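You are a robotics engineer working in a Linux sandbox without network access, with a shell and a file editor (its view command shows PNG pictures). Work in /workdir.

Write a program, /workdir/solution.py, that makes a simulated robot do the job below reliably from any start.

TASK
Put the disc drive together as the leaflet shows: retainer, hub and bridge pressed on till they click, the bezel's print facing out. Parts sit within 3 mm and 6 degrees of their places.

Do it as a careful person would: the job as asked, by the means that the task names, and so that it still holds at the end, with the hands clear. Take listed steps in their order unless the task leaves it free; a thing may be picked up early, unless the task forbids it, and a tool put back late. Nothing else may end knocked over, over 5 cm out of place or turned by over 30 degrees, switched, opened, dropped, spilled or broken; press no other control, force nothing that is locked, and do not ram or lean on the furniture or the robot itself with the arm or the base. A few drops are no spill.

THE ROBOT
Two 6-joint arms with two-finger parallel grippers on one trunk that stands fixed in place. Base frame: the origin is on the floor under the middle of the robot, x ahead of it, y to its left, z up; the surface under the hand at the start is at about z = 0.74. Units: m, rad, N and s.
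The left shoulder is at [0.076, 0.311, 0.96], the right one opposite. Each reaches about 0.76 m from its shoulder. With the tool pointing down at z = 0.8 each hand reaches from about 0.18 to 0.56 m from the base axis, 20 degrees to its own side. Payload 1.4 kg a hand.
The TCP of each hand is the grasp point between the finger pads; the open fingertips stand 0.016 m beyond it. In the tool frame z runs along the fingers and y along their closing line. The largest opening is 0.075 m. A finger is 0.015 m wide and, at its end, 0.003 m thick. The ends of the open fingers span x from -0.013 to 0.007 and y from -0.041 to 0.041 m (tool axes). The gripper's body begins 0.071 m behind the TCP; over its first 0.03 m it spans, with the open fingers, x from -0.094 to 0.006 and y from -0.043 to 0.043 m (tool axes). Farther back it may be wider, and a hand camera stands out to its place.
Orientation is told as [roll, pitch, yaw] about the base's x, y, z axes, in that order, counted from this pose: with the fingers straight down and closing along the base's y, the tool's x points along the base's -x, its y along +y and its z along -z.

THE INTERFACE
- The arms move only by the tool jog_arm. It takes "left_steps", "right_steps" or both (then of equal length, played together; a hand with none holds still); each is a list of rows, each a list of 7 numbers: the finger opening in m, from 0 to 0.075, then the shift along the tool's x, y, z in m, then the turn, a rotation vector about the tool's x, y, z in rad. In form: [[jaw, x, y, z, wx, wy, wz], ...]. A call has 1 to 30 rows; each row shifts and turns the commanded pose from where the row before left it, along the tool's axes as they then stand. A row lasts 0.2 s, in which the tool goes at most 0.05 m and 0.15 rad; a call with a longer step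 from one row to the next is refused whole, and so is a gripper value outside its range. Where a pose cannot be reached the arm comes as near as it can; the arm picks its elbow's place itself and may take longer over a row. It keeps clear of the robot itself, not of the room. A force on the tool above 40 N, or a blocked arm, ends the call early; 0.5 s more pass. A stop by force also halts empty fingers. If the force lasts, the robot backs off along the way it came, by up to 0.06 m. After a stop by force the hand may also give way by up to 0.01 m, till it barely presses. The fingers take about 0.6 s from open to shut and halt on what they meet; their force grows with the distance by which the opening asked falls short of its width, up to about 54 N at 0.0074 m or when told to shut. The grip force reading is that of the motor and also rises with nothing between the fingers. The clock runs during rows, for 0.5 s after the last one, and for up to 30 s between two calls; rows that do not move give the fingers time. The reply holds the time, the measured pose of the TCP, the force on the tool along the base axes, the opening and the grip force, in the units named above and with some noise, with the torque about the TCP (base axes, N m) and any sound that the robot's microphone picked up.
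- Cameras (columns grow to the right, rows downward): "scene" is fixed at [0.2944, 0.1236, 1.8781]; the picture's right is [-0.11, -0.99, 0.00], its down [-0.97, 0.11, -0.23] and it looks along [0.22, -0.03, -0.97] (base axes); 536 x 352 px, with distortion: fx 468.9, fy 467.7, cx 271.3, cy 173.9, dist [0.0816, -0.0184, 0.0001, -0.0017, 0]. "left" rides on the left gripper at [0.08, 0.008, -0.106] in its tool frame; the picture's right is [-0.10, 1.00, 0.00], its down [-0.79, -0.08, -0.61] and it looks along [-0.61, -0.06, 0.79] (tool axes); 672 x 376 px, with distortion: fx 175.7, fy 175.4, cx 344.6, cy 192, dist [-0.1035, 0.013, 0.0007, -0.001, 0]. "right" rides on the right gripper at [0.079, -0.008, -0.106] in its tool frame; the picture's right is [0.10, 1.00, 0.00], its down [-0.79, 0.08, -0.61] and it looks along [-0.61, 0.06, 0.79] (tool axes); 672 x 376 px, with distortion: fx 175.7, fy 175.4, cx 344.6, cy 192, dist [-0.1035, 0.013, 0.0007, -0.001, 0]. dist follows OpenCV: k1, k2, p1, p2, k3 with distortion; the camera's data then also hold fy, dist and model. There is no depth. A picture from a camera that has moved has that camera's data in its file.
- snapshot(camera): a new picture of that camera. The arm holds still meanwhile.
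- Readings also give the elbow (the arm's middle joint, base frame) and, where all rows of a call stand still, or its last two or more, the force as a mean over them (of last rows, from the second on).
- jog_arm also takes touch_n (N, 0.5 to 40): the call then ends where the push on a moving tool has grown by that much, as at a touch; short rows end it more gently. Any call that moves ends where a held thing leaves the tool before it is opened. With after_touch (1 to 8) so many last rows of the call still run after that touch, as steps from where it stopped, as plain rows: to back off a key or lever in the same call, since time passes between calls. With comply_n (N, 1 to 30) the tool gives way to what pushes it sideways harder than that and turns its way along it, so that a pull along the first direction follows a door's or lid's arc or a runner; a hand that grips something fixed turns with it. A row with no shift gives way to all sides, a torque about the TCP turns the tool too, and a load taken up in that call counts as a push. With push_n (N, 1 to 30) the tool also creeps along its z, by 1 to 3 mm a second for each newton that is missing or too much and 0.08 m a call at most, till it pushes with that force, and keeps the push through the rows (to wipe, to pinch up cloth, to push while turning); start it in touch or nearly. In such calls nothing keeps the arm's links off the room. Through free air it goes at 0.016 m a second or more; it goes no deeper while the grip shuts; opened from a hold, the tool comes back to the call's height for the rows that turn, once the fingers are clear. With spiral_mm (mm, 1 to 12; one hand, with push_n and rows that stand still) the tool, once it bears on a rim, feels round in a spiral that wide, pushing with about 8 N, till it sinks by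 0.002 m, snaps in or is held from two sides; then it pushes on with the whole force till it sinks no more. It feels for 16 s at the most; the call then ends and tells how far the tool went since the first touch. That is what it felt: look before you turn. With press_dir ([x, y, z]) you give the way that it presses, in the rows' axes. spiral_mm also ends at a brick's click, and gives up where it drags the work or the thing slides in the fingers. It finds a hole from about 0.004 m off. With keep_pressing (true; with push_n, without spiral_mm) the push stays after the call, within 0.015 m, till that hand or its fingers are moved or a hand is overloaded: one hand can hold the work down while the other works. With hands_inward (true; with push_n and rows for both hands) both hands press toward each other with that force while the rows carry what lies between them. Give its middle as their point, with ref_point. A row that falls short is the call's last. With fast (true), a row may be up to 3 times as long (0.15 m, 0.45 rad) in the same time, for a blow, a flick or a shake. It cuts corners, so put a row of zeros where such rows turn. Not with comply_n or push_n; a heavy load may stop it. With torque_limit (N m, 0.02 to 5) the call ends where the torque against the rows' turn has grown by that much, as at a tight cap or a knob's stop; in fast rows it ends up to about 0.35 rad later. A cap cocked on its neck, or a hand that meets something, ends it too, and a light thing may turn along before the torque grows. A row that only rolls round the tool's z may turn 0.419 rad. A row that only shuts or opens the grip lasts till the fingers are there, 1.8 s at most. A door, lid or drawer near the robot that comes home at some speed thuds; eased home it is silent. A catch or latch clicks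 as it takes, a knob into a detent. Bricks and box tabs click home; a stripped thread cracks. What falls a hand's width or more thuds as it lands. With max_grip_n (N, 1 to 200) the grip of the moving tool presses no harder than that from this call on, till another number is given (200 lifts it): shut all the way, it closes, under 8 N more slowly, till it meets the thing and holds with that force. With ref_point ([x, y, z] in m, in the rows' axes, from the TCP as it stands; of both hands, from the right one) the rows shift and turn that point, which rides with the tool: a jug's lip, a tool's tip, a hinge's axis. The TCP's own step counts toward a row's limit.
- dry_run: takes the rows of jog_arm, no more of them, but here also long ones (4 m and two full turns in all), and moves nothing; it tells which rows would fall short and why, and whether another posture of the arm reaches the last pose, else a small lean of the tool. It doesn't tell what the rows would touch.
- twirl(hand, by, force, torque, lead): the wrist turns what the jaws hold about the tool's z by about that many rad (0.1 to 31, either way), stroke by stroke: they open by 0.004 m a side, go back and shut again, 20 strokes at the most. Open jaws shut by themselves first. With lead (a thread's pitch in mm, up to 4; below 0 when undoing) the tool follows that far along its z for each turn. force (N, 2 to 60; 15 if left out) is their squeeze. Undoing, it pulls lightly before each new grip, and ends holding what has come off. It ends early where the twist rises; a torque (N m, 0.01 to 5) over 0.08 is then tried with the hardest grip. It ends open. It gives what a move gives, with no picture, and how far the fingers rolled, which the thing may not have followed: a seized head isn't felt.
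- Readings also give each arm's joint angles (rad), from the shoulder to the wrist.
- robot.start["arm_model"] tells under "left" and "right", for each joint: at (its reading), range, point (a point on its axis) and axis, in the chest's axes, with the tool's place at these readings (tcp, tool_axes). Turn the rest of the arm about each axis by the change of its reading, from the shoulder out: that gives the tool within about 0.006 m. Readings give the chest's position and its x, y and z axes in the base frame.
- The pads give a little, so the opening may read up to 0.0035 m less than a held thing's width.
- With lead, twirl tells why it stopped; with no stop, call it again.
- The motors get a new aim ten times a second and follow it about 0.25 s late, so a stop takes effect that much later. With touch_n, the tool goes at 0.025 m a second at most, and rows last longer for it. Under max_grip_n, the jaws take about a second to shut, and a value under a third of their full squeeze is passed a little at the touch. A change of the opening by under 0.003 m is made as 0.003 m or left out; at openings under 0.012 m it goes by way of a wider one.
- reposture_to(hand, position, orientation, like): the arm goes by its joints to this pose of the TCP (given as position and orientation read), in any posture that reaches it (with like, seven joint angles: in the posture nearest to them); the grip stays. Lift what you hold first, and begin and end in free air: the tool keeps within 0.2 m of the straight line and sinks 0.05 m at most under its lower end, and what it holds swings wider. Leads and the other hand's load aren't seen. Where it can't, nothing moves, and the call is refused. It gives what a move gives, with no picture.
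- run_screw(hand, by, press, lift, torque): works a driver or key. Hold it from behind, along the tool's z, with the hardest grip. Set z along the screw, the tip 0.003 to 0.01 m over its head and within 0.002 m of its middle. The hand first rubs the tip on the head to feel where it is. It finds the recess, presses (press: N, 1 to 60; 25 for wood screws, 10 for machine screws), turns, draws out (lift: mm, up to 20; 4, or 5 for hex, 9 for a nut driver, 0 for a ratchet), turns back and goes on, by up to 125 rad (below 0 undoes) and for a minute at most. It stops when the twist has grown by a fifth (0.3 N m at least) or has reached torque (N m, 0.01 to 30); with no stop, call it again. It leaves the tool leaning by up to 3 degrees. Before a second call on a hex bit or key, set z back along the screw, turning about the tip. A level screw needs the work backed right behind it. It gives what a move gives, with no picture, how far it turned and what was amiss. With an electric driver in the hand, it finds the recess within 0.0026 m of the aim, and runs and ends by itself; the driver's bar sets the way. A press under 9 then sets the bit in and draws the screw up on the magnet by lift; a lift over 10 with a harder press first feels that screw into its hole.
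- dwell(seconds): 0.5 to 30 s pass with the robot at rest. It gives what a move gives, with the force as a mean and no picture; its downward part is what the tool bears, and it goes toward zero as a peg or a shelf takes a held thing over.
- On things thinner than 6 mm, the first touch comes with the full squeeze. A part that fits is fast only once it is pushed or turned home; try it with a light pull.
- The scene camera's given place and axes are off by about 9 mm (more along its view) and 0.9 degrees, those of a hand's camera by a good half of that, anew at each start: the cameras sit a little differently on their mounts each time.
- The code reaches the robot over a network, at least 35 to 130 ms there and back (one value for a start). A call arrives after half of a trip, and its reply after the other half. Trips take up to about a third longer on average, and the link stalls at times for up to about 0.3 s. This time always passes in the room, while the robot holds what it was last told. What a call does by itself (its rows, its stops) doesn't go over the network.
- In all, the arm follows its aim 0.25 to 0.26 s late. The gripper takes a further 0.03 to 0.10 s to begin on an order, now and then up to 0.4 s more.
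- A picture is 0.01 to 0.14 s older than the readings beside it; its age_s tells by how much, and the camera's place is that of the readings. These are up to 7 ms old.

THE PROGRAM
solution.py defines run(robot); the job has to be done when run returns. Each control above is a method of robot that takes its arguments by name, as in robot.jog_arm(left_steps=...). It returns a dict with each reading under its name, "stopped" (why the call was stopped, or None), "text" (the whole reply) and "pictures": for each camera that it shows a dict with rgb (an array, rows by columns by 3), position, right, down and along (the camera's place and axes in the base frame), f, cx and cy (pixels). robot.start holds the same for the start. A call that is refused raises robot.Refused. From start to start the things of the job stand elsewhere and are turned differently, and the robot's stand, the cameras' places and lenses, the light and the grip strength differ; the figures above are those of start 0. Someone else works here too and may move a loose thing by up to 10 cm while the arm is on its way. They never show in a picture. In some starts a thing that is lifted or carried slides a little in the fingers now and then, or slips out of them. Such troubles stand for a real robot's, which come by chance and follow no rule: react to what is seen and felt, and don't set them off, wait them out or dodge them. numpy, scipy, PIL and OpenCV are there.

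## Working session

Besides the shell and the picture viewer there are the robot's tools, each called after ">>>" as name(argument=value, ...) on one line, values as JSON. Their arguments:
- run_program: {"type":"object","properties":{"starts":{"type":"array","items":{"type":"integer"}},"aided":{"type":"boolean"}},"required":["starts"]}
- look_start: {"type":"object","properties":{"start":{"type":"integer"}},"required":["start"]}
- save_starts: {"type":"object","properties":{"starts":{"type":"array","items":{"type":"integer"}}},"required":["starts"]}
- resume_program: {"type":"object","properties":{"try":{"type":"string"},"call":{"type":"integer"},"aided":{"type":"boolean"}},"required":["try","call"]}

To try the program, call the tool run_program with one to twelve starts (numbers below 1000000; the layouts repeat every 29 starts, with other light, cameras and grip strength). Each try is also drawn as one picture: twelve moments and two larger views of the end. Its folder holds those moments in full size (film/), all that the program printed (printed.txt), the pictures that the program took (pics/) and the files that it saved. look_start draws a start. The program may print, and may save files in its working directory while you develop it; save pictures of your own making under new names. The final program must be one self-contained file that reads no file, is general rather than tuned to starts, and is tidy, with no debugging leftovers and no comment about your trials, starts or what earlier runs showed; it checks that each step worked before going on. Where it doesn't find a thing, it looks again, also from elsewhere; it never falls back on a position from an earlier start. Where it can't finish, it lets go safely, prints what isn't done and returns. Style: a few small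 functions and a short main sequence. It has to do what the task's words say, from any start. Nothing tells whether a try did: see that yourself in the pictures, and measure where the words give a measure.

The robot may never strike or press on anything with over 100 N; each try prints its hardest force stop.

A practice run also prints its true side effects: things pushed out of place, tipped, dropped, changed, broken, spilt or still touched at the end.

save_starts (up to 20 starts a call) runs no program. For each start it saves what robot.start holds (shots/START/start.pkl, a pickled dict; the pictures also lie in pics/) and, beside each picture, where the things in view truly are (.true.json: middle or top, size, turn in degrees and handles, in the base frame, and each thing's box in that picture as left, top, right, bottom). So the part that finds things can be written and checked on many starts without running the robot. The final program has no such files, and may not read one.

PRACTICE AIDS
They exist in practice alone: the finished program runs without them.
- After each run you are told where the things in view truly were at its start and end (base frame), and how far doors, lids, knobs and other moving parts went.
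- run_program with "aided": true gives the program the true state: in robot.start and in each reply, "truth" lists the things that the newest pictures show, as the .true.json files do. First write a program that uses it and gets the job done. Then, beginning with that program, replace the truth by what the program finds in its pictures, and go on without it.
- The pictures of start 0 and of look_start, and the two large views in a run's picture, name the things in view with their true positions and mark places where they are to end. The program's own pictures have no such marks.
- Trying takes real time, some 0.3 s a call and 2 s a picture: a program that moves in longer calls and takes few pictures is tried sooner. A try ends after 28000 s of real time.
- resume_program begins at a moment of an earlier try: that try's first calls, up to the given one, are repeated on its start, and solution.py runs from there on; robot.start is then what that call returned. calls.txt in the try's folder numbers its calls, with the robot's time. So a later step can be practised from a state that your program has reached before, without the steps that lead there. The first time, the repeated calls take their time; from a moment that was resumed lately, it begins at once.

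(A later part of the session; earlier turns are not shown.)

```bash
cd /workdir; cat src/a_geo.py src/b_vis.py
```

```text
"""Assemble the disc drive with two arms, guided by the hand cameras."""
import contextlib
import functools
import itertools
import re
from dataclasses import dataclass

import cv2
import numpy as np
from scipy.spatial import ConvexHull
from scipy.spatial.transform import Rotation

MM = 1e-3
TABLE = 0.7405
norm = np.linalg.norm


# ---------------------------------------------------------------- poses (4 x 4 matrices)

def turn(v):
    return cv2.Rodrigues(np.array(v, float))[0]


def pose(p=(0, 0, 0), R=None):
    T = np.eye(4)
    T[:3, 3] = p
    if R is not None:
        T[:3, :3] = R
    return T


def inv(T):
    return pose(-T[:3, :3].T @ T[:3, 3], T[:3, :3].T)


def apply(T, points):
    return np.asarray(points, float) @ T[:3, :3].T + T[:3, 3]


def unit(v):
    return v / (norm(v, axis=-1, keepdims=True) + 1e-12)


def step(x):
    return pose(x[:3], turn(x[3:]))


def unstep(T):
    return np.r_[T[:3, 3], Rotation.from_matrix(T[:3, :3]).as_rotvec()]


def flat(x, y, z, yaw=0.0):
    return pose((x, y, z), turn((0, 0, yaw)))


def up(height):
    return pose((0, 0, height))


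def yaw_of(T):
    return np.arctan2(T[1, 0], T[0, 0])


def tilt_of(T):
    return np.arccos(np.clip(T[2, 2], -1, 1))


def wrap(angle):
    return (angle + np.pi) % (2 * np.pi) - np.pi


def adjoint(T):
    """Turns a small step in the axes of T into one in the outer axes."""
    A = np.zeros((6, 6))
    A[:3, :3] = A[3:, 3:] = T[:3, :3]
    A[:3, 3:] = np.cross(T[:3, 3], T[:3, :3].T).T
    return A


def spread(xy, z, tilt, yaw):
    return np.diag([xy * MM, xy * MM, z * MM, tilt, tilt, yaw])
# ---------------------------------------------------------------- fitting solid models to pictures

class Shape:
    """A union of coloured convex solids (corners in mm) with sample points on their edges and faces."""

    def __init__(self, *solids):
        self.solids, self.hulls, edges, faces = [], [], [], []
        for corners, colour in solids:
            v = np.array(corners, float) * MM
            hull, middle = ConvexHull(v), v.mean(0)
            planes = np.unique(hull.equations.round(7), axis=0)
            self.solids.append((planes, middle, norm(v - middle, axis=1).max(), np.array(colour) / 255))
            self.hulls.append(v)
            faces.extend(v[hull.simplices])
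            for f, g in ((f, g) for f, near in enumerate(hull.neighbors) for g in near if f < g):
                n1, n2 = hull.equations[[f, g], :3]
                if n1 @ n2 < 0.9999:
                    a, b = v[np.intersect1d(hull.simplices[f], hull.simplices[g])]
                    n = int(np.ceil(norm(b - a) / (2 * MM)))
                    edges += [(a + (b - a) * (t + 0.5) / n, (b - a) / n, n1, n2) for t in range(n)]
        self.points, self.along, self.n1, self.n2 = np.array(edges).transpose(1, 0, 2)
        self.corners, faces, rng = np.vstack(self.hulls), np.array(faces), np.random.default_rng(0)
        area = norm(np.cross(faces[:, 1] - faces[:, 0], faces[:, 2] - faces[:, 0]), axis=1)
        self.skin = np.einsum('nk,nkj->nj', rng.dirichlet(np.ones(3), 4000), rng.choice(faces, 4000, p=area / area.sum()))

    def cast(self, eye, rays, depth, colour):
        for planes, middle, radius, paint in self.solids:
            to = middle - eye
            t = rays @ to
            i = np.flatnonzero((to @ to - t * t < radius ** 2) & (t - radius < depth))
            if len(i):
                slope = rays[i] @ planes[:, :3].T + 1e-12
                t = -(planes[:, :3] @ eye + planes[:, 3]) / slope
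                enter = np.where(slope < 0, t, -1)
                face, near = enter.argmax(1), enter.max(1)
                hit = (near > 0) & (near < np.where(slope > 0, t, 9).min(1)) & (near < depth[i])
                depth[i[hit]] = near[hit]
                colour[i[hit]] = paint * (0.5 + 0.5 * np.maximum(planes[face[hit], 2:3], 0))


def cast(scene, rays):
    """Depth and colour (nan for none) that rays meet in a list of (shape, pose in the camera)."""
    depth, colour = np.full(len(rays), 9.0), np.full((len(rays), 3), np.nan)
    for shape, T in scene:
        shape.cast(inv(T)[:3, 3], rays @ T[:3, :3], depth, colour)
    return depth, colour


def likeness(seen, colour, hue=0.2):
    d = np.nan_to_num(np.log((seen + 0.1) / (colour + 0.1)))
    return np.exp(-0.5 * ((d.mean(-1) / 0.6) ** 2 + d.var(-1) / hue ** 2))


class View:
    """One picture. The poses that its methods take are in the camera's axes."""

    def __init__(self, picture, gain=1.0):
        self.rgb = picture['rgb']
        self.img = cv2.GaussianBlur(np.float32(self.rgb * gain / 255), (0, 0), 0.5)
        self.focal = np.array([picture['f'], picture['fy']])
        self.centre = np.array([picture['cx'], picture['cy']])
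        self.dist = picture['dist']
        self.pose, self.hand = np.eye(4), []

    def pixels(self, Q):
        z = np.maximum(Q[..., 2], 1e-3)
        x, y = Q[..., 0] / z, Q[..., 1] / z
        r = np.minimum(x * x + y * y, 20)
        k1, k2, p1, p2 = self.dist[:4]
        g = 1 + k1 * r + k2 * r * r
        return np.stack([x * g + 2 * p1 * x * y + p2 * (r + 2 * x * x),
                         y * g + 2 * p2 * x * y + p1 * (r + 2 * y * y)], -1) * self.focal + self.centre

    def sees(self, Q, margin=2):
        uv = self.pixels(Q)
        inside = ((uv > margin) & (uv < np.array(self.rgb.shape[1::-1]) - 1 - margin)).all(-1)
        return inside & (Q[..., 2] > 0.25 * norm(Q, axis=-1))

    def sample(self, uv):
        return cv2.remap(self.img, uv.astype(np.float32), None, cv2.INTER_CUBIC, borderMode=cv2.BORDER_REPLICATE)

    def colours(self, Q, others):
        """The picture's colours at an array of points, and whether each is in sight."""
        sight = self.sees(Q)
        sight[sight] = cast(others, unit(Q[sight]))[0] > norm(Q[sight], axis=1) - 0.3 * MM
        return np.maximum(self.sample(self.pixels(Q)), 0), sight

    def among(self, things):
        """The hand and some things of the base frame, in the camera's axes."""
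        return self.hand + [(shape, inv(self.pose) @ T) for shape, T in things]

    def outline(self, shape, T, others):
        """The visible edge points: place, pixel, normal, length and the colours on either side."""
        look = shape.points - inv(T)[:3, 3]
        a, b = (look * shape.n1).sum(1) < 0, (look * shape.n2).sum(1) < 0
        i = np.flatnonzero((a != b) | (a & ((shape.n1 * shape.n2).sum(1) < 0.75)))
        i = i[self.sees(apply(T, shape.points[i]))]
        Q, t = apply(T, shape.points[i]), shape.along[i] @ T[:3, :3].T
        uv, d = self.pixels(Q), self.pixels(Q + t / 2) - self.pixels(Q - t / 2)
        n, aside = unit(d[:, ::-1] * [1, -1]), unit(np.cross(Q, t)) * 1e-4
        aside *= (0.7 / (((self.pixels(Q + aside) - uv) * n).sum(1) + 1e-9))[:, None]
        depth, colour = cast([(shape, T), *others], unit(np.r_[Q, Q - aside, Q + aside]))
        _, lo, hi = colour.reshape(3, -1, 3)
        ok = (depth[:len(Q)] > norm(Q, axis=1) - 0.3 * MM) & ~(norm(hi - lo, axis=1) < 0.08)
        ok &= np.isfinite(lo[:, 0]) | np.isfinite(hi[:, 0])
        return [v[ok] for v in (shape.points[i], uv, n, np.minimum(norm(d, axis=1), 3), lo, hi)]

    def edges_near(self, uv, n, lo, hi, reach):
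        """Offsets and strengths of the picture's edges along each normal."""
        at = uv[:, None] + np.arange(-reach - 2.5, reach + 2.6, 0.5)[:, None] * n[:, None]
        along = n[:, None, ::-1] * [0.7, -0.7]
        seen = np.maximum(self.sample(at + along) + self.sample(at - along), 0) / 2
        lo, hi = lo[:, None], hi[:, None]
        slope = (seen[:, 6:-4] - seen[:, 4:-6]) / np.sqrt(cv2.blur(seen.mean(2), (41, 1))[:, 5:-5, None] + 0.03)
        before, after = np.where(np.isnan(lo), seen[:, :-10], lo), np.where(np.isnan(hi), seen[:, 10:], hi)
        sure = np.isfinite(hi + lo)[..., 0] | (norm(after - before, axis=2) > 0.35)
        hue = unit(after + 0.03) - unit(before + 0.03)
        g = np.where(sure, (slope * unit(after - before)).sum(2), norm(slope, axis=2))
        g = np.where(norm(hue, axis=2) > 0.3, np.minimum(norm(slope, axis=2), 4 * (slope * unit(hue)).sum(2)), g)
        g = np.maximum(g, 0)
        like = 0.3 + 0.7 * likeness(seen[:, 3:-9], lo) * likeness(seen[:, 9:-3], hi)
        a, b, c = g[:, :-2], g[:, 1:-1], g[:, 2:]
        offset = np.arange(0.5 - reach, reach - 0.4, 0.5) + np.clip((c - a) / np.maximum(2 * b - a - c, 1e-6), -1, 1) / 4
        return offset, ((b > a) & (b >= c)) * like * b * b / (b * b + 0.05 ** 2)

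    def fit(self, shape, T0, B, others, reach, x):
        """Pose, quality (0 to 1) and covariance of a shape near T0; B is its spread in its own axes."""
        for R in (reach, max(3, reach // 3), 3, 3)[reach <= 3:]:
            T = T0 @ step(B @ x)
            P, uv, n, w, lo, hi = self.outline(shape, T, others)
            if len(P) < 8:
                return T0, 0.0, B @ B.T
            offset, strength = self.edges_near(uv, n, lo, hi, R)
            g = np.stack([((self.pixels(apply(T, P + 1e-5 * e)) - uv) * n).sum(1) * 1e5 for e in np.eye(3)], 1)
            J, rows = np.c_[g, np.cross(P, g)] @ B, np.arange(len(P))
            dx = best_shift(J, strength, w, x, R) if R > 3 else 0 * x
            for sigma in (1.3, 1, 0.8, 0.6, 0.6):
                like = strength * np.exp(-0.5 * ((offset - (J @ dx)[:, None]) / sigma) ** 2)
                best = rows, like.argmax(1)
                W = w * like[best] / (like.sum(1) + 0.15) * strength[best]
                H = J.T @ (J * W[:, None]) + np.eye(len(x))
                dx = np.linalg.solve(H, J.T @ (W * offset[best]) - x)
            x = x + dx
        self.marks = dict(uv=uv + n * (J @ dx)[:, None], l=like[best])  # DEV
        return T0 @ step(B @ x), np.average(like[best], weights=w * rarity(n, w)), B @ np.linalg.solve(H, B.T)


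def rarity(normals, lengths):
    """Weights that let the short ends of a long part count as well."""
    scatter = normals.T @ (normals * lengths[:, None]) / lengths.sum() + 0.05 * np.eye(2)
    return (normals @ np.linalg.inv(scatter) * normals).sum(1)


def best_shift(J, strength, w, x, reach):
    """Random search, coarse to fine, for the step that lays most edge points on edges."""
    rng = np.random.default_rng(0)
    some = rng.permutation(len(J))[:400]
    J, rows, dx = J[some], np.arange(len(some)), 0 * x
    C = np.linalg.inv(np.eye(len(x)) + J.T @ J / len(J) / (reach / 2.5) ** 2)
    for blur in np.geomspace(reach / 5, 0.7, 4):
        table = cv2.GaussianBlur(strength[some], (0, 1), 2 * blur, borderType=cv2.BORDER_CONSTANT) * 5 * blur
        table = np.minimum(table, 1) * w[some, None] / w[some].sum()
        table[:, [0, -1]] = 0
        X = np.vstack([dx, dx + rng.standard_normal((1200, len(x))) @ np.linalg.cholesky(C).T])
        column = np.clip((2 * (X @ J.T + reach) - 0.5).astype(int), 0, table.shape[1] - 1)
        best = X[np.argsort(0.003 * ((x + X) ** 2).sum(1) - table[rows, column].sum(1))[:30]]
        dx = best[:3].mean(0) if blur > 0.8 else best[0]
        C = (best - dx).T @ (best - dx) / 30 + 0.05 * C
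    return dx


def locate(view, shape, guess, B, others=(), tries=1, good=0.55):
    """Fit a shape near a guess; all poses are in the base frame here."""
    T0, others = inv(view.pose) @ guess, view.among(others)
    P = shape.points[::7]
    P = P[view.sees(apply(T0, P), -30)]
    if len(P) == 0:
        return guess, 0.0, B @ B.T
    moves = [view.pixels(apply(T0 @ step(b), P)) - view.pixels(apply(T0, P)) for b in B.T]
    reach = int(np.clip(2 * np.median(np.sqrt(np.square(moves).sum((0, 2)))), 3, 28))
    rng, best = np.random.default_rng(1), None
    for attempt in range(tries):
        found = view.fit(shape, T0, B, others, reach, rng.standard_normal(B.shape[1]) * (attempt > 0))
        if best is None or found[1] > best[1]:
            best = found
            marks = getattr(view, 'marks', None)  # DEV
        if best[1] > good:
            break
    view.__dict__.setdefault('shown', []).append(marks)  # DEV
    return view.pose @ best[0], best[1], best[2]


def resemblance(view, shape, T, things):
    """How well the picture has a shape's colours at a pose, and how well it shows that pose."""
    scene = view.among([(shape, T), *things])
    Q = apply(inv(view.pose) @ T, shape.skin)
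    seen, sight = view.colours(Q[None], scene)
    if sight.mean() < 0.08:
        return 0.0, 0.0
    rays = unit(Q[sight[0]])
    aside = unit(np.cross(rays, np.random.default_rng(0).standard_normal(rays.shape))) * 1.3 / view.focal[0]
    paint, left, right = (cast(scene, unit(rays + k * aside))[1] for k in (0, -1, 1))
    inner = 1 - np.tanh(np.nan_to_num(norm(unit(left) - unit(right), axis=1), nan=1) * 3)
    like = np.average(likeness(seen[sight], paint, 0.12), weights=inner)
    return like, np.sqrt(sight.mean()) * (0.3 / max(norm(Q.mean(0)), 0.22)) ** 2


def examine(view, shape, guess, B, others, tries=1):
    """Fit a shape near a guess, and score the fit by its edges and its colours."""
    T, quality, _ = locate(view, shape, guess, B, others, tries)
    return T, quality * resemblance(view, shape, T, others)[0]


def on_hole(view, T, height):
    """Shift a pose sideways so that the hole in the part's top lies on the dark spot in the picture."""
    if not height:
        return T
    y, x = np.mgrid[-30:31, -30:31] / 5
    seen = view.sample(view.pixels(apply(inv(view.pose) @ T, np.dstack([x, y, 0 * x + height]) * MM))).sum(2)
    r = np.hypot(x, y)[10:-10, 10:-10]
    spot, ring = np.clip(2.4 - r, 0, 1), (r > 2.4) & (r < 4)
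    darkness = cv2.matchTemplate(seen, np.float32(spot / spot.sum() - ring / ring.sum()), cv2.TM_CCORR)
    at = np.array(cv2.minMaxLoc(darkness)[2]) / 5 - 2
    return T @ pose((*at * MM, 0)) if norm(at) < 1.9 else T
```

```bash
cd /workdir; cat src/c_models.py src/c_parts.py
```

```text
# ---------------------------------------------------------------- models of the parts and the gripper (mm)

BLACK, DARK, HOLE, ANY = (55, 52, 54), (45, 45, 45), (20, 20, 20), (np.nan,) * 3
STEEL, TIN, BRASS, MOTOR = (110, 110, 110), (125, 126, 128), (170, 145, 75), (130, 127, 108)
WHITE, GREY, SLATE = (195, 195, 193), (120, 124, 132), (78, 80, 84)
ORANGE, BLUE, RED, YELLOW = (178, 103, 45), (48, 100, 165), (168, 58, 52), (187, 156, 56)


def box(x0, x1, y0, y1, z0, z1, colour):
    return list(itertools.product((x0, x1), (y0, y1), (z0, z1))), colour


def lathe(x, y, rings, colour):
    angles = np.linspace(0, 2 * np.pi, 12 if rings[0][0] < 4 else 28, endpoint=False)
    return [(x + r * np.cos(a), y + r * np.sin(a), z) for a in angles for r, z in rings], colour


def drum(x, y, z0, z1, r, colour):
    return lathe(x, y, [(r, z0), (r, z1)], colour)


def spot(x, y, z, r, colour):
    return drum(x, y, z - 0.5, z + 0.05, r, colour)


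def pin(x, y, z0, z1):
    return lathe(x, y, [(1.5, z0), (1.5, z1 - 1.2), (0.6, z1)], STEEL)


def frame_shape():
    solids = [box(-74.5, 74.5, -106.6, 106.6, 0, 3.8, BLACK), box(-74.5, 74.5, 103.3, 106.6, 3.8, 21, BLACK),
              drum(-58.4, -56, 3.8, 10.2, 4.5, BRASS), box(43, 62.7, -70.8, -41, 3.8, 5, (45, 85, 50)),
              box(49.6, 56.8, -62.5, -49.2, 5, 9.7, WHITE)]
    for k in (-1, 1):
        solids += [box(71 * k, 74.5 * k, -106.6, 106.6, 3.8, 21, BLACK),
                   box(62 * k, 74.5 * k, -7.8, 19.4, 3.8, 45.8, BLACK),
                   box(58 * k, 71 * k, -106.6, -102.6, 3.8, 21, BLACK),
                   box(58 * k, 71 * k, -91.1, -87.1, 3.8, 21, BLACK),
                   pin(68 * k, 6, 45.8, 54), pin(40 * k, -10, 3.8, 22), pin(40 * k, 80, 3.8, 22)]
    for x, boss, tip in ((-36, 5, 20), (-10, 9.8, 25), (19, 14.5, 36)):
        solids += [drum(x, -56, 3.8, boss, 5, BLACK), pin(x, -56, boss, tip)]
    return Shape(*solids)


def deck_shape():
    solids = [box(-50, 50, -55, 55, 0, 2.6, TIN), drum(0, -29, 2.6, 14, 12, MOTOR), pin(0, -29, 14, 22),
              box(-15.5, 15.5, 2, 33.5, 2.6, 16.4, SLATE), box(-8, 8, 9.3, 25.3, 16.4, 17.4, BLACK),
              spot(0, 17.3, 17.4, 3, BLUE), box(-8, 8, 33.5, 51, 2.6, 2.9, (170, 105, 45)),
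              ([(35 + x, z, 7 + y) for x, y, z in drum(0, 0, 5, 27, 5, None)[0]], MOTOR)]
    for k in (-1, 1):
        solids += [spot(40 * k, y, 2.6, 2.8, ANY) for y in (-45, 45)]
        solids += [box(16.9 * k, 22.1 * k, y - 2.6, y + 2.6, 2.6, 10, (35, 35, 35)) for y in (-8.9, 50.2)]
    return Shape(*solids)


def gear_shape(radius, colour):
    return Shape(drum(0, 0, 0, 4, radius, colour), drum(0, 0, 4, 14, 7.2, colour), spot(0, 0, 14, 2.2, HOLE))


def damper_shape(colour):
    return Shape(lathe(0, 0, [(6, 0), (7, 1.2), (7, 9.5), (6, 10.7)], colour), spot(0, 0, 10.7, 2.2, HOLE))


@functools.cache
def gripper_shape(opening, mirror):
    """The fingers and their rail in the tool's axes."""
    half, solids = opening / MM / 2, []
    for k in (-1, 1):
        root = (5.02, -94, 3.91, 23.98, -68.01) if k == mirror else (5.75, -94, 3.91, 25.27, -61.13)
        cuts = [(5.32, -6.86, 0.17, 2.92, 15.5), (4.31, -24.29, 0.12, 7.6, -8.08),
                (6.03, -67.14, 3.85, 23.39, -50.97), root]
        rings = [[(x - 0.49 * k * mirror, k * (y + half), z + 0.61 * k * mirror) for x in (x0, x1) for y in (y0, y1)]
                 for x0, x1, y0, y1, z in cuts]
        solids += [(a + b, DARK) for a, b in zip(rings, rings[1:])]
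    return Shape(*solids, box(-27, 5, mirror * (half - 35), mirror * (half + 5), -68, -63.2, DARK),
                 box(-21.7, 4.3, mirror * (half - 35), mirror * (half - 5), -79, -68, DARK),
                 box(-14.9, -2.9, -mirror * 37.9, mirror * 42, -80.7, -69.7, DARK))


@functools.cache
def hand_points(opening, mirror):
    """Points that have to stay in free air: on the hand and on its camera's line of sight."""
    fingers, sight = gripper_shape(opening, mirror), np.linspace((14, 0, -4), (75, 0, -95), 12) * MM
    ends = fingers.points[fingers.points[:, 2] > -0.04]
    return np.vstack([np.unique(fingers.corners, axis=0), ends[::3], fingers.points[::25], PALM.points[::12],
                      CAMERA.points[::6], sight])


FRAME, DECK = frame_shape(), deck_shape()
RETAINER = Shape(lathe(0, 0, [(6.3, 0), (7, 10), (6, 11)], RED))
HUB = Shape(drum(0, 0, 0, 9, 14, (68, 68, 68)), lathe(0, 0, [(7.5, 9), (5, 13)], BRASS))
CLAMP = Shape(drum(0, 0, 8, 16.5, 15.8, WHITE), drum(0, 0, 0, 8, 9, (120, 120, 115)), spot(0, 0, 16.5, 9, ANY))
BRIDGE = Shape(box(-75, 75, -19, 19, 0, 7.5, SLATE), spot(0, 0, 7.5, 11, ANY),
               spot(-68, 0, 7.5, 2.3, HOLE), spot(68, 0, 7.5, 2.3, HOLE))
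BEZEL = Shape((box(-70, 70, -5, 5, 1.5, 26.5, ANY)[0] + box(-70, 70, -4.2, 4.2, 0, 28, ANY)[0], (160, 163, 163)),
              box(41, 55, -5.1, -4, 8.5, 13.5, (80, 150, 230)))
PALM = Shape(box(-85, -16, -46, 46, -100, -73, DARK), box(-16, -8, -46, 46, -100, -86, DARK),
             drum(-44, 0, -170, -93, 31, DARK))
CAMERA = Shape(box(64, 100, -22, 22, -130, -92, DARK), box(-15, 64, -10, 10, -135, -105, DARK))
ROUND, ACROSS, ALONG = np.arange(24) * np.pi / 12, (0, np.pi), (np.pi / 2, -np.pi / 2)


@dataclass
class Hold:
    point: tuple                 # where the fingertips go (mm)
    width: float                 # what lies between them (mm)
    yaws: tuple = tuple(ROUND)
    rests: bool = True           # whether the fingertips rest on something there
    leans: tuple = (0,)          # how far the closing line may slope
    gape: float = 16             # how much wider the fingers open (mm)


@dataclass(eq=False)
class Part:
    name: str
    shape: Shape
    seat: tuple                  # its place in the frame (mm)
    depth: float                 # how far it slides down there (mm)
    holds: list                  # the first is the one for seating it
    turns: int = 0               # in how many yaws it fits; 0 for a round part
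    clicks: bool = False
    hole: float = 0              # the height of the dark hole in its top (mm)
    pose: np.ndarray = None      # where it was last seen
    gripped: np.ndarray = None   # its pose in the tool's axes as it was felt
    in_hand: np.ndarray = None   # its pose in the tool's axes while it is held
    in_frame: np.ndarray = None  # its pose in the frame's axes once it is mounted

    @property
    def radius(self):
        return norm(self.shape.corners[:, :2], axis=1).max()

    def spread(self, xy, z, tilt, yaw):
        return spread(xy, z, tilt, yaw if self.turns else 1e-4)


def frame_part():
    return Part('frame', FRAME, (0, 0, 0), 0, [Hold((x, 6, 27), 12.5, ALONG, False) for x in (-68.3, 68.3)]
                + [Hold((x, 6, 25), 27, ACROSS, False) for x in (-68.3, 68.3)], 1)


def leaflet():
    """The parts in the order of the leaflet's steps."""
    small, pinion = [Hold((0, 0, 0), 14)], [Hold((0, 0, 4), 14)]
    deck = [Hold((0, 17.7, 2.6), 30, ACROSS), Hold((0, -29, 2.6), 24)]
    bridge = [Hold((x, 0, 0), 38, ACROSS) for x in (0, -45, 45)] + [Hold((x, 0, 0), 65, ALONG) for x in (-43, 43)]
    bezel = [Hold((x, 0, 0), 10, ACROSS, leans=np.arange(-8, 9) / 10, gape=30) for x in (0, -45, 45)]
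    blue, orange = damper_shape(BLUE), damper_shape(ORANGE)
    return [Part('blue damper', blue, (-40, 80, 4), 18, small, hole=10.7),
            Part('blue damper', blue, (40, 80, 4), 18, small, hole=10.7),
            Part('orange damper', orange, (-40, -10, 4), 18, small, hole=10.7),
            Part('orange damper', orange, (40, -10, 4), 18, small, hole=10.7),
            Part('white gear', gear_shape(17, WHITE), (-36, -56, 5), 15, pinion, hole=14),
            Part('yellow gear', gear_shape(19, YELLOW), (-10, -56, 10), 15, pinion, hole=14),
            Part('grey gear', gear_shape(22, GREY), (19, -56, 15), 21, pinion, hole=14),
            Part('retainer', RETAINER, (19, -56, 29), 7, small, clicks=True),
            Part('deck', DECK, (0, 35, 15), 7, deck, 1),
            Part('hub', HUB, (0, 6, 29), 8, [Hold((0, 0, 0), 28)], clicks=True),
            Part('bridge', BRIDGE, (0, 6, 46), 8, bridge, 2, clicks=True),
            Part('clamp', CLAMP, (0, 6, 46), 8, [Hold((0, 0, 9), 32, rests=False)]),
            Part('bezel', BEZEL, (0, -97, 4), 17, bezel, 1)]
```

```bash
cd /workdir; cat src/d_arm.py src/e_table.py src/f_cell.py
```

```text
# ---------------------------------------------------------------- one arm

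JOINTS = [0, 1, 3, 4, 5, 6]
SHOULDER, ELBOW, WRIST = 1, 2, 3
DOWN = np.diag([-1.0, 1, -1])
TIP = np.array([-0.5, 0, 15.5]) * MM
WIDE = 0.075
STIFFNESS = np.array([80, 80, 80, 10, 10, 10])
LEAST_STEP = np.array([5, 7, 12, 0.8, 0.8, 1.5]) * 1e-3
# Why joints rest off their aim: friction, friction for each metre of lever, the same two for sag, an offset of the tool
DRAG = np.array([[10, 11, 16, 17, 15, 15], [0, 42, 13, 23, 0, 0], [0, 4, 0, -4, 0, 0], [0, -20, 0, 0, 0, 0], [0] * 6]) * 1e-3
DRAG_DOUBT, DRAG_DRIFT = np.repeat([[2, 0, 4, 0, 2], [0.3, 0, 0.4, 0, 0.2]], 6, axis=1) * 1e-3


class Trouble(Exception):
    """A step did not work out."""


class Arm:
    """Kinematics and joint moves. self.error holds the joint offsets and the shift of the arm's foot."""

    def __init__(self, robot, side, start):
        model, chest = start['arm_model'][side], np.array(start['chest position'])
        self.robot, self.side, self.mirror = robot, side, 1 if side == 'left' else -1
        self.zero, self.limits = np.array(model['at'])[JOINTS], np.array(model['range'])[JOINTS] + [0.05, -0.05]
        self.limits[ELBOW, 0] = 0.45
        self.pivots, self.axes = np.array(model['point'])[JOINTS] + chest, unit(np.array(model['axis'])[JOINTS])
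        self.home = pose(model['tcp'] + chest, Rotation.from_matrix(np.transpose(model['tool_axes'])).as_matrix())
        square = np.array([0, 0, 1, 1, 1, 0]) * np.pi / 2
        self.home, self.axes, self.pivots = self.chain(square)
        self.zero, self.error, self.slack, self.held = square, np.zeros(12), np.eye(4), None
        self.drag, self.drag_cov = DRAG.ravel(), np.diag(DRAG_DOUBT ** 2)
        self.read(start)
        self.aim, self.jaw, self.clicks, self.gain = self.q, WIDE, 0, 1.0
        self.usual = self.inverse(pose((0.4, 0.15 * self.mirror, 0.85), DOWN))

    def read(self, reply):
        self.q = np.array(reply[self.side + '_joint angles'])[JOINTS]
        self.width = reply[self.side + '_grip_width']
        self.force = np.array(reply[self.side + '_wrist_force'])  # DEV

    def listen(self, reply):
        self.clicks += len(re.findall('snap\\b|click', reply['text']))
        if re.findall('heard', reply['text']): log('  HEARD', reply['text'][:30].split(), traceback.extract_stack()[-2].name)  # DEV
        return reply

    def chain(self, q):
        T, axes, pivots = np.eye(4), [], []
        for axis, pivot, angle in zip(self.axes, self.pivots, q - self.zero):
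            axes.append(T[:3, :3] @ axis)
            pivots.append(apply(T, pivot))
            R = turn(axis * angle)
            T = T @ pose(pivot - R @ pivot, R)
        return T @ self.home, np.array(axes), np.array(pivots)

    def forward(self, q):
        return self.chain(q)[0]

    def jacobian(self, q):
        """How the fingertips shift and turn with each joint."""
        T, axes, pivots = self.chain(q)
        return np.c_[np.cross(axes, apply(T, TIP) - pivots), axes].T

    def inverse(self, goals):
        """Joint angles for one pose or many; out of reach, the elbow comes out stretched beyond its limit."""
        wrist = np.r_[self.pivots[5, :2], self.pivots[4, 2]]
        motion = goals @ inv(self.home)
        x, y, z = (motion[..., :3, :] @ np.r_[wrist, 1] - self.pivots[0]).T
        swing = np.arctan2(y, x)
        level = (motion[..., 0, :3] + 1j * motion[..., 1, :3]).T * np.exp(-1j * swing)
        pitch, sway = np.arctan2(level[2].real, motion[..., 2, 2]), -np.arcsin(np.clip(level[2].imag, -1, 1))
        foot, upper, fore, hand = np.diff([*self.pivots[:4], wrist], axis=0) @ [1, 0, 1j]
        span = np.hypot(x, y) + 1j * z - foot - hand * np.exp(-1j * pitch)
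        bend = (abs(span) ** 2 - abs(upper) ** 2 - abs(fore) ** 2) / (2 * abs(upper * fore))
        elbow = np.angle(fore / upper) + np.arccos(np.clip(bend, -1, 1))
        shoulder = np.angle((upper + fore * np.exp(-1j * elbow)) / span)
        turns = [swing, shoulder, elbow, pitch - shoulder - elbow, sway, np.arctan2(level[0].imag, level[1].imag)]
        return self.zero + np.sign(self.axes.sum(1)) * np.transpose(turns)

    def footing(self, error):
        drift = self.forward(self.usual)[:3, 3] - self.forward(self.usual + error[:6])[:3, 3]
        return pose(self.pivots[0] + drift) @ step(error[6:]) @ pose(-self.pivots[0])

    def true_pose(self, q, error):
        return self.footing(error) @ self.forward(q + error[:6])

    @property
    def tool(self):
        """Where the tool truly is; self.slack is what the latest picture added to the readings."""
        return self.true_pose(self.q, self.error) @ self.slack

    def solve(self, goals):
        """The joint readings at which the tool truly is at a pose, or at each of many."""
        return self.inverse(inv(self.footing(self.error)) @ goals @ inv(self.slack)) - self.error[:6]

    def margin(self, q):
        """How far the joints stay from their limits."""
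        return np.minimum(q - self.limits[:, 0], self.limits[:, 1] - q).min(-1)

    def rows(self, aims):
        poses = [self.forward(q) for q in (self.aim, *aims)]
        return {self.side + '_steps': [[float(self.jaw), *unstep(inv(A) @ B).tolist()] for A, B in zip(poses, poses[1:])]}

    def allows(self, aims):
        """Whether the robot's own body leaves room for these joint aims."""
        return 'fall short' not in self.listen(self.robot.dry_run(**self.rows(aims)))['text']

    def play(self, aims, **options):
        """Send joint aims, one a row."""
        path = [self.aim]
        for q in np.clip(aims, *(self.limits + [-0.045, 0.045]).T):
            way = unstep(inv(self.forward(path[-1])) @ self.forward(q))
            path += list(np.linspace(path[-1], q, int(max(norm(way[:3]) / 0.046, norm(way[3:]) / 0.142)) + 2)[1:])
        for first in range(1, len(path), 30):
            part = path[first:first + 30]
            if not self.allows(part):
                raise Trouble('the arm would meet the robot')
            reply = self.listen(self.robot.jog_arm(**self.rows(part), **options))
            self.read(reply)
            self.aim = self.q if reply['stopped'] else part[-1]
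            heard(self, reply, part)  # DEV
            if reply['stopped']:
                raise Trouble(reply['stopped'])

    def drag_terms(self, q, signs):
        J = self.jacobian(q)
        return np.hstack([np.diag(v * k) for v in (signs, np.ones(6)) for k in (1, -J[2])] + [np.linalg.inv(J)])

    def aim_for(self, q, signs):
        """The aim that brings the joints to q when they turn in these directions; with zeros, they are unstrained."""
        return q + self.drag_terms(q, np.array(signs)) @ self.drag

    def learn_drag(self, aim, signs):
        H = self.drag_terms(self.q, signs)[signs != 0]
        miss = (aim - self.q)[signs != 0] - H @ self.drag
        S = H @ self.drag_cov @ H.T + (H[:, 24:27] @ H[:, 24:27].T * 0.6 + 7 * np.eye(len(H))) * 1e-6
        K = self.drag_cov @ H.T @ np.linalg.inv(S * max(1, miss @ np.linalg.solve(S, miss) / (2 * len(H) + 1)))
        self.drag = self.drag + K @ miss
        self.drag_cov = self.drag_cov - K @ H @ self.drag_cov + np.diag(DRAG_DRIFT ** 2)

    def follow(self, path):
        """Go along joint positions in free air. The last row takes the strain off, so that nothing creeps on."""
        ways = np.diff([self.q, *path], axis=0).round(6)
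        aims = [self.aim_for(q, np.sign(way)) for q, way in zip(path, ways)]
        self.play(np.where(ways.any(0), aims + aims[-1:] * 2 + [self.aim_for(path[-1], np.zeros(6))], self.ease()))
        self.learn_drag(aims[-1], np.sign(ways[-1]) * (ways[-1] * np.sign(ways.sum(0)) > LEAST_STEP / 4))
        log('   moved', len(path), ways.sum(0) * 1e3, 'left', (path[-1] - self.q) * 1e3, self.jacobian(self.q)[:3] @ (path[-1] - self.q) * 1e3)  # DEV

    def ease(self):
        """The present aim, less any strain."""
        slack = self.aim_for(self.q, np.zeros(6))
        return np.where(abs(self.aim - slack) < 0.008, self.aim, slack)

    def share(self, way, still):
        """The same motion of the fingertips, as nearly as it goes with some joints left still."""
        J = self.jacobian(self.q + way / 2) * np.array([1, 1, 0.05 if still[SHOULDER] else 1, 0.02, 0.02, 0.1])[:, None]
        return np.linalg.lstsq(J * ~still, J @ way, rcond=1e-9)[0] * ~still

    def glide(self, *goals, pace=0.012):
        """Go along straight lines through poses nearby."""
        poses = [self.tool]
        for goal in goals:
            way = unstep(inv(poses[-1]) @ goal)
            n = int(max(norm(way[:3]) / pace, norm(way[3:]) / 0.1)) + 1
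            poses += [poses[-1] @ step(way * (i + 1) / n) for i in range(n)]
        path = self.solve(poses[1:])
        if self.margin(path[-1]) < -0.02:
            raise Trouble('out of reach')
        still = abs(path - self.q).max(0) < LEAST_STEP
        self.follow([self.q + self.share(q - self.q, still) for q in path])

    def travel(self, goal):
        """Go by the joints to a pose, the fingertips never below the straight line."""
        end = self.solve(goal)
        if self.margin(end) < -0.02:
            raise Trouble('out of reach')
        speed = self.jacobian((self.q + end) / 2) @ (end - self.q)
        n = int(max(norm(speed[:3]) / 0.035, norm(speed[3:]) / 0.13)) + 1
        height = lambda q: apply(self.forward(q), TIP)[2]
        path = []
        for t in np.r_[np.arange(0.5, n), n] / n:
            q = self.q + t * (end - self.q)
            sag = (1 - t) * height(self.q) + t * height(end) - height(q)
            q[SHOULDER] += max(sag, 0) / min(self.jacobian(q)[2, SHOULDER], -0.1)
            path.append(q)
        self.follow(path)

    def grip(self, jaw, **options):
        self.jaw = min(jaw, WIDE)
        self.play([self.ease()] * (3 if jaw else 8), **options)
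# ---------------------------------------------------------------- maps of the table

GRAIN = 2 * MM
CELLS = np.dstack([*np.mgrid[0.15:0.87:GRAIN, -0.56:0.56:GRAIN], np.full((360, 560), TABLE)])
LEVELS = np.r_[4:60:4, 120] * MM
BARE, MAT = np.full(3, 0.6), np.array([0.25, 0.37, 0.31])


def cell_of(points):
    index = np.clip((points[..., :2] - CELLS[0, 0, :2]) / GRAIN + 0.5, 0, np.subtract(CELLS.shape[:2], 1))
    return np.int32(index[..., 0]), np.int32(index[..., 1])


def disc(radius):
    return cv2.getStructuringElement(cv2.MORPH_ELLIPSE, (2 * round(radius / GRAIN) + 1,) * 2)


def from_above(view, height=0.0, things=()):
    """A picture laid onto a level plane over the table, and how well it shows each cell."""
    Q = apply(inv(view.pose) @ up(height), CELLS)
    seen, sight = view.colours(Q, view.among(things))
    sharpness = (view.pose[2, 3] - TABLE) * 0.09 / norm(Q, axis=2) ** 3
    return seen, cv2.erode(np.uint8(sight), disc(4 * MM)) * np.clip(sharpness - 0.15, 0, 1)


def white_balance(view):
    seen, weight = from_above(view)
    return BARE / np.median(seen[(weight > 0) & (abs(CELLS[..., :2] - [0.31, 0]) < [0.06, 0.2]).all(2)], axis=0)


def blend(layers, feature, doubt):
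    """The weighted mean of a feature of pictures seen from above."""
    total = sum(np.atleast_3d(feature(seen)) * weight[..., None] for seen, weight in layers)
    return np.float32(total / (doubt + sum(weight for _, weight in layers))[..., None])


def patches(mask, least):
    """The outlines of the patches in a map that are larger than some area."""
    mask = cv2.morphologyEx(np.uint8(mask), cv2.MORPH_OPEN, disc(4 * MM))
    outlines = cv2.findContours(mask, cv2.RETR_EXTERNAL, cv2.CHAIN_APPROX_SIMPLE)[0]
    return [outline for outline in outlines if cv2.contourArea(outline) * GRAIN ** 2 > least]


def gap_to(mask):
    return np.minimum(cv2.distanceTransform(np.uint8(mask == 0), cv2.DIST_L2, 5) * GRAIN - GRAIN / 2, 1)


class Table:
    """Where other people's things stand to either side, and where the mat's rim runs."""

    def __init__(self, views=(), things=()):
        self.taken, self.rim = np.zeros((2, *CELLS.shape[:2]), np.uint8)
        if views:
            layers = [from_above(view, 0, things) for view in views]
            match = lambda seen: np.maximum(likeness(seen, BARE, 0.09), likeness(seen, MAT, 0.09))
            foreign = blend(layers, lambda seen: match(seen) < 0.35, 0.01)[..., 0] > 0.7
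            green = blend(layers, lambda seen: likeness(seen, MAT, 0.07) > 0.6, 0.01)[..., 0] > 0.5
            cv2.fillPoly(self.taken, patches(foreign, 0.006), 1)
            cv2.polylines(self.rim, [cv2.convexHull(outline) for outline in patches(green, 0.01)], True, 1)
            for side in self.taken[:, 200::-1], self.taken[:, -200:]:
                np.maximum.accumulate(side, axis=1, out=side)

    def room(self):
        """How far each cell is from where nothing should be put down."""
        beside = ~self.rim.any(0) & (abs(CELLS[..., 1]) > 0.15)
        return np.min([gap_to(self.taken) - 0.04, 1.5 * gap_to(self.rim), gap_to(beside)], axis=0)


class Relief:
    """The heights of what stands on the table, as distance maps layer by layer."""

    def __init__(self, things, taken=0):
        heights = np.zeros(CELLS.shape[:2], np.float32)
        for hull in sorted((apply(T, hull) for shape, T in things for hull in shape.hulls), key=lambda h: h[:, 2].max()):
            cv2.fillConvexPoly(heights, cv2.convexHull(np.c_[cell_of(hull)[::-1]]), hull[:, 2].max() - TABLE)
        self.gaps = np.dstack([gap_to((heights > level - 2 * MM) | taken) for level in LEVELS])

    def clearance(self, points):
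        above = np.maximum(points[..., 2:] - TABLE - LEVELS, 0)
        return np.hypot(np.maximum(self.gaps[cell_of(points)], 0), above).min(-1)
# ---------------------------------------------------------------- both arms, their cameras and the frame

PLAY = np.array([3, 3, 4, 5, 5, 4]) * 1e-3


class Cell:
    """Keeps the frame's pose and both arms' reading errors in one Kalman filter."""

    def __init__(self, robot, start):
        self.robot = robot
        self.arms = [Arm(robot, side, start) for side in ('left', 'right')]
        sigma = [0.015, 0.02, 0.02, 0.05, 0.04, 0.03] + [0.005] * 3 + [0.008] * 3
        self.cov = np.diag(np.square(sigma * 2 + [0] * 6))
        self.frame, self.parts, self.table = frame_part(), leaflet(), Table()
        self.rng, self.whim = np.random.default_rng(0), 0.0
        for arm in self.arms:
            picture = start['pictures'][arm.side]
            axes = np.transpose([picture[k] for k in ('right', 'down', 'along')])
            arm.mount = inv(arm.forward(arm.q)) @ pose(picture['position'], Rotation.from_matrix(axes).as_matrix())
            view = View(picture)
            view.pose = arm.mount
            T, quality, _ = locate(view, gripper_shape(arm.width, arm.mirror), np.eye(4),
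                                   adjoint(arm.mount) @ spread(3, 6, 0.0055, 0.0055), tries=12, good=0.6)
            arm.mount = inv(T) @ arm.mount
            log('mount', arm.side, quality, unstep(T) * 1e3)  # DEV

    def scene(self, but=None):
        """Shape and pose of everything that is known."""
        for arm in self.arms:
            if arm.held:
                arm.held.pose = arm.tool @ arm.held.in_hand
        for part in self.parts:
            if part.in_frame is not None:
                part.pose = self.frame.pose @ part.in_frame
        return [(p.shape, p.pose) for p in [self.frame, *self.parts] if p is not but and p.pose is not None]

    def unmounted(self):
        return [part for part in self.parts if part.in_frame is None]

    def loose(self):
        return [part for part in self.unmounted() if part.pose is not None]

    def relief(self, but=None):
        return Relief(self.scene(but), self.table.taken)

    def jostle(self):
        """The frame may have been pushed a little."""
        self.cov[24:, 24:] += spread(1.5, 0.05, 0.0005, 0.012) ** 2

    def frame_moved(self, by):
        self.frame.pose = flat(*self.frame.pose[:2, 3], TABLE, yaw_of(self.frame.pose))
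        self.cov[24:] = self.cov[:, 24:] = 0
        self.cov[24:, 24:] = spread(by, 0.5, 0.004, by / 150) ** 2

    def look(self, arm, track=False):
        reply = arm.listen(self.robot.snapshot(camera=arm.side))
        view = View(reply['pictures'][arm.side], arm.gain)
        view.truth = reply.get('truth')  # DEV
        view.arm, view.q, arm.slack = arm, arm.q, np.eye(4)
        view.hand = [(shape, inv(arm.mount)) for shape in (gripper_shape(arm.width, arm.mirror), PALM)]
        view.pose = arm.tool @ arm.mount
        view.quality = track and self.track(view)
        arm.slack = inv(arm.tool) @ view.pose @ inv(arm.mount)
        record(self, arm, view)  # DEV
        return view

    def track(self, view, guess=None):
        """Fit the frame in a picture and learn from it."""
        arm = view.arm
        own = slice(0, 12) if arm is self.arms[0] else slice(12, 24)
        view.pose = arm.true_pose(view.q, arm.error) @ arm.mount
        seen = lambda error: inv(arm.true_pose(view.q, error) @ arm.mount) @ self.frame.pose
        expect = inv(seen(arm.error))
        H = np.c_[np.zeros((6, 24)), np.eye(6)]
        H[:, own] = np.transpose([unstep(expect @ seen(arm.error + 1e-5 * e)) * 1e5 for e in np.eye(12)])
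        loose = H[:, own][:, :6] * PLAY
        S = H @ self.cov @ H.T + loose @ loose.T + spread(0.5, 0.5, 0.002, 0.002) ** 2
        guess, others, fits = self.frame.pose if guess is None else guess, self.scene(but=self.frame), []
        for width in (1.5, 5):
            if not fits or fits[0][1] < 0.45:
                fits.append(locate(view, FRAME, guess, np.linalg.cholesky(S) * width, others, tries=3))
        T, quality, cov = fits[-1] if fits[-1][1] > fits[0][1] + 0.08 else fits[0]
        if quality < (0.3 if arm.held else 0.42):
            return 0
        miss, in_camera = unstep(inv(self.frame.pose) @ T), inv(view.pose) @ T
        S = S + 4 * cov
        odd = miss @ np.linalg.solve(S, miss)
        K = self.cov @ H.T @ np.linalg.inv(S * max(1, odd / 15))
        change, self.cov = K @ miss, self.cov - K @ H @ self.cov
        for i, each in enumerate(self.arms):
            each.error = each.error + change[12 * i:12 * i + 12]
        self.frame.pose = self.frame.pose @ step(change[24:])
        view.pose = self.frame.pose @ inv(in_camera)
        view.odd = odd  # DEV
        return quality
```

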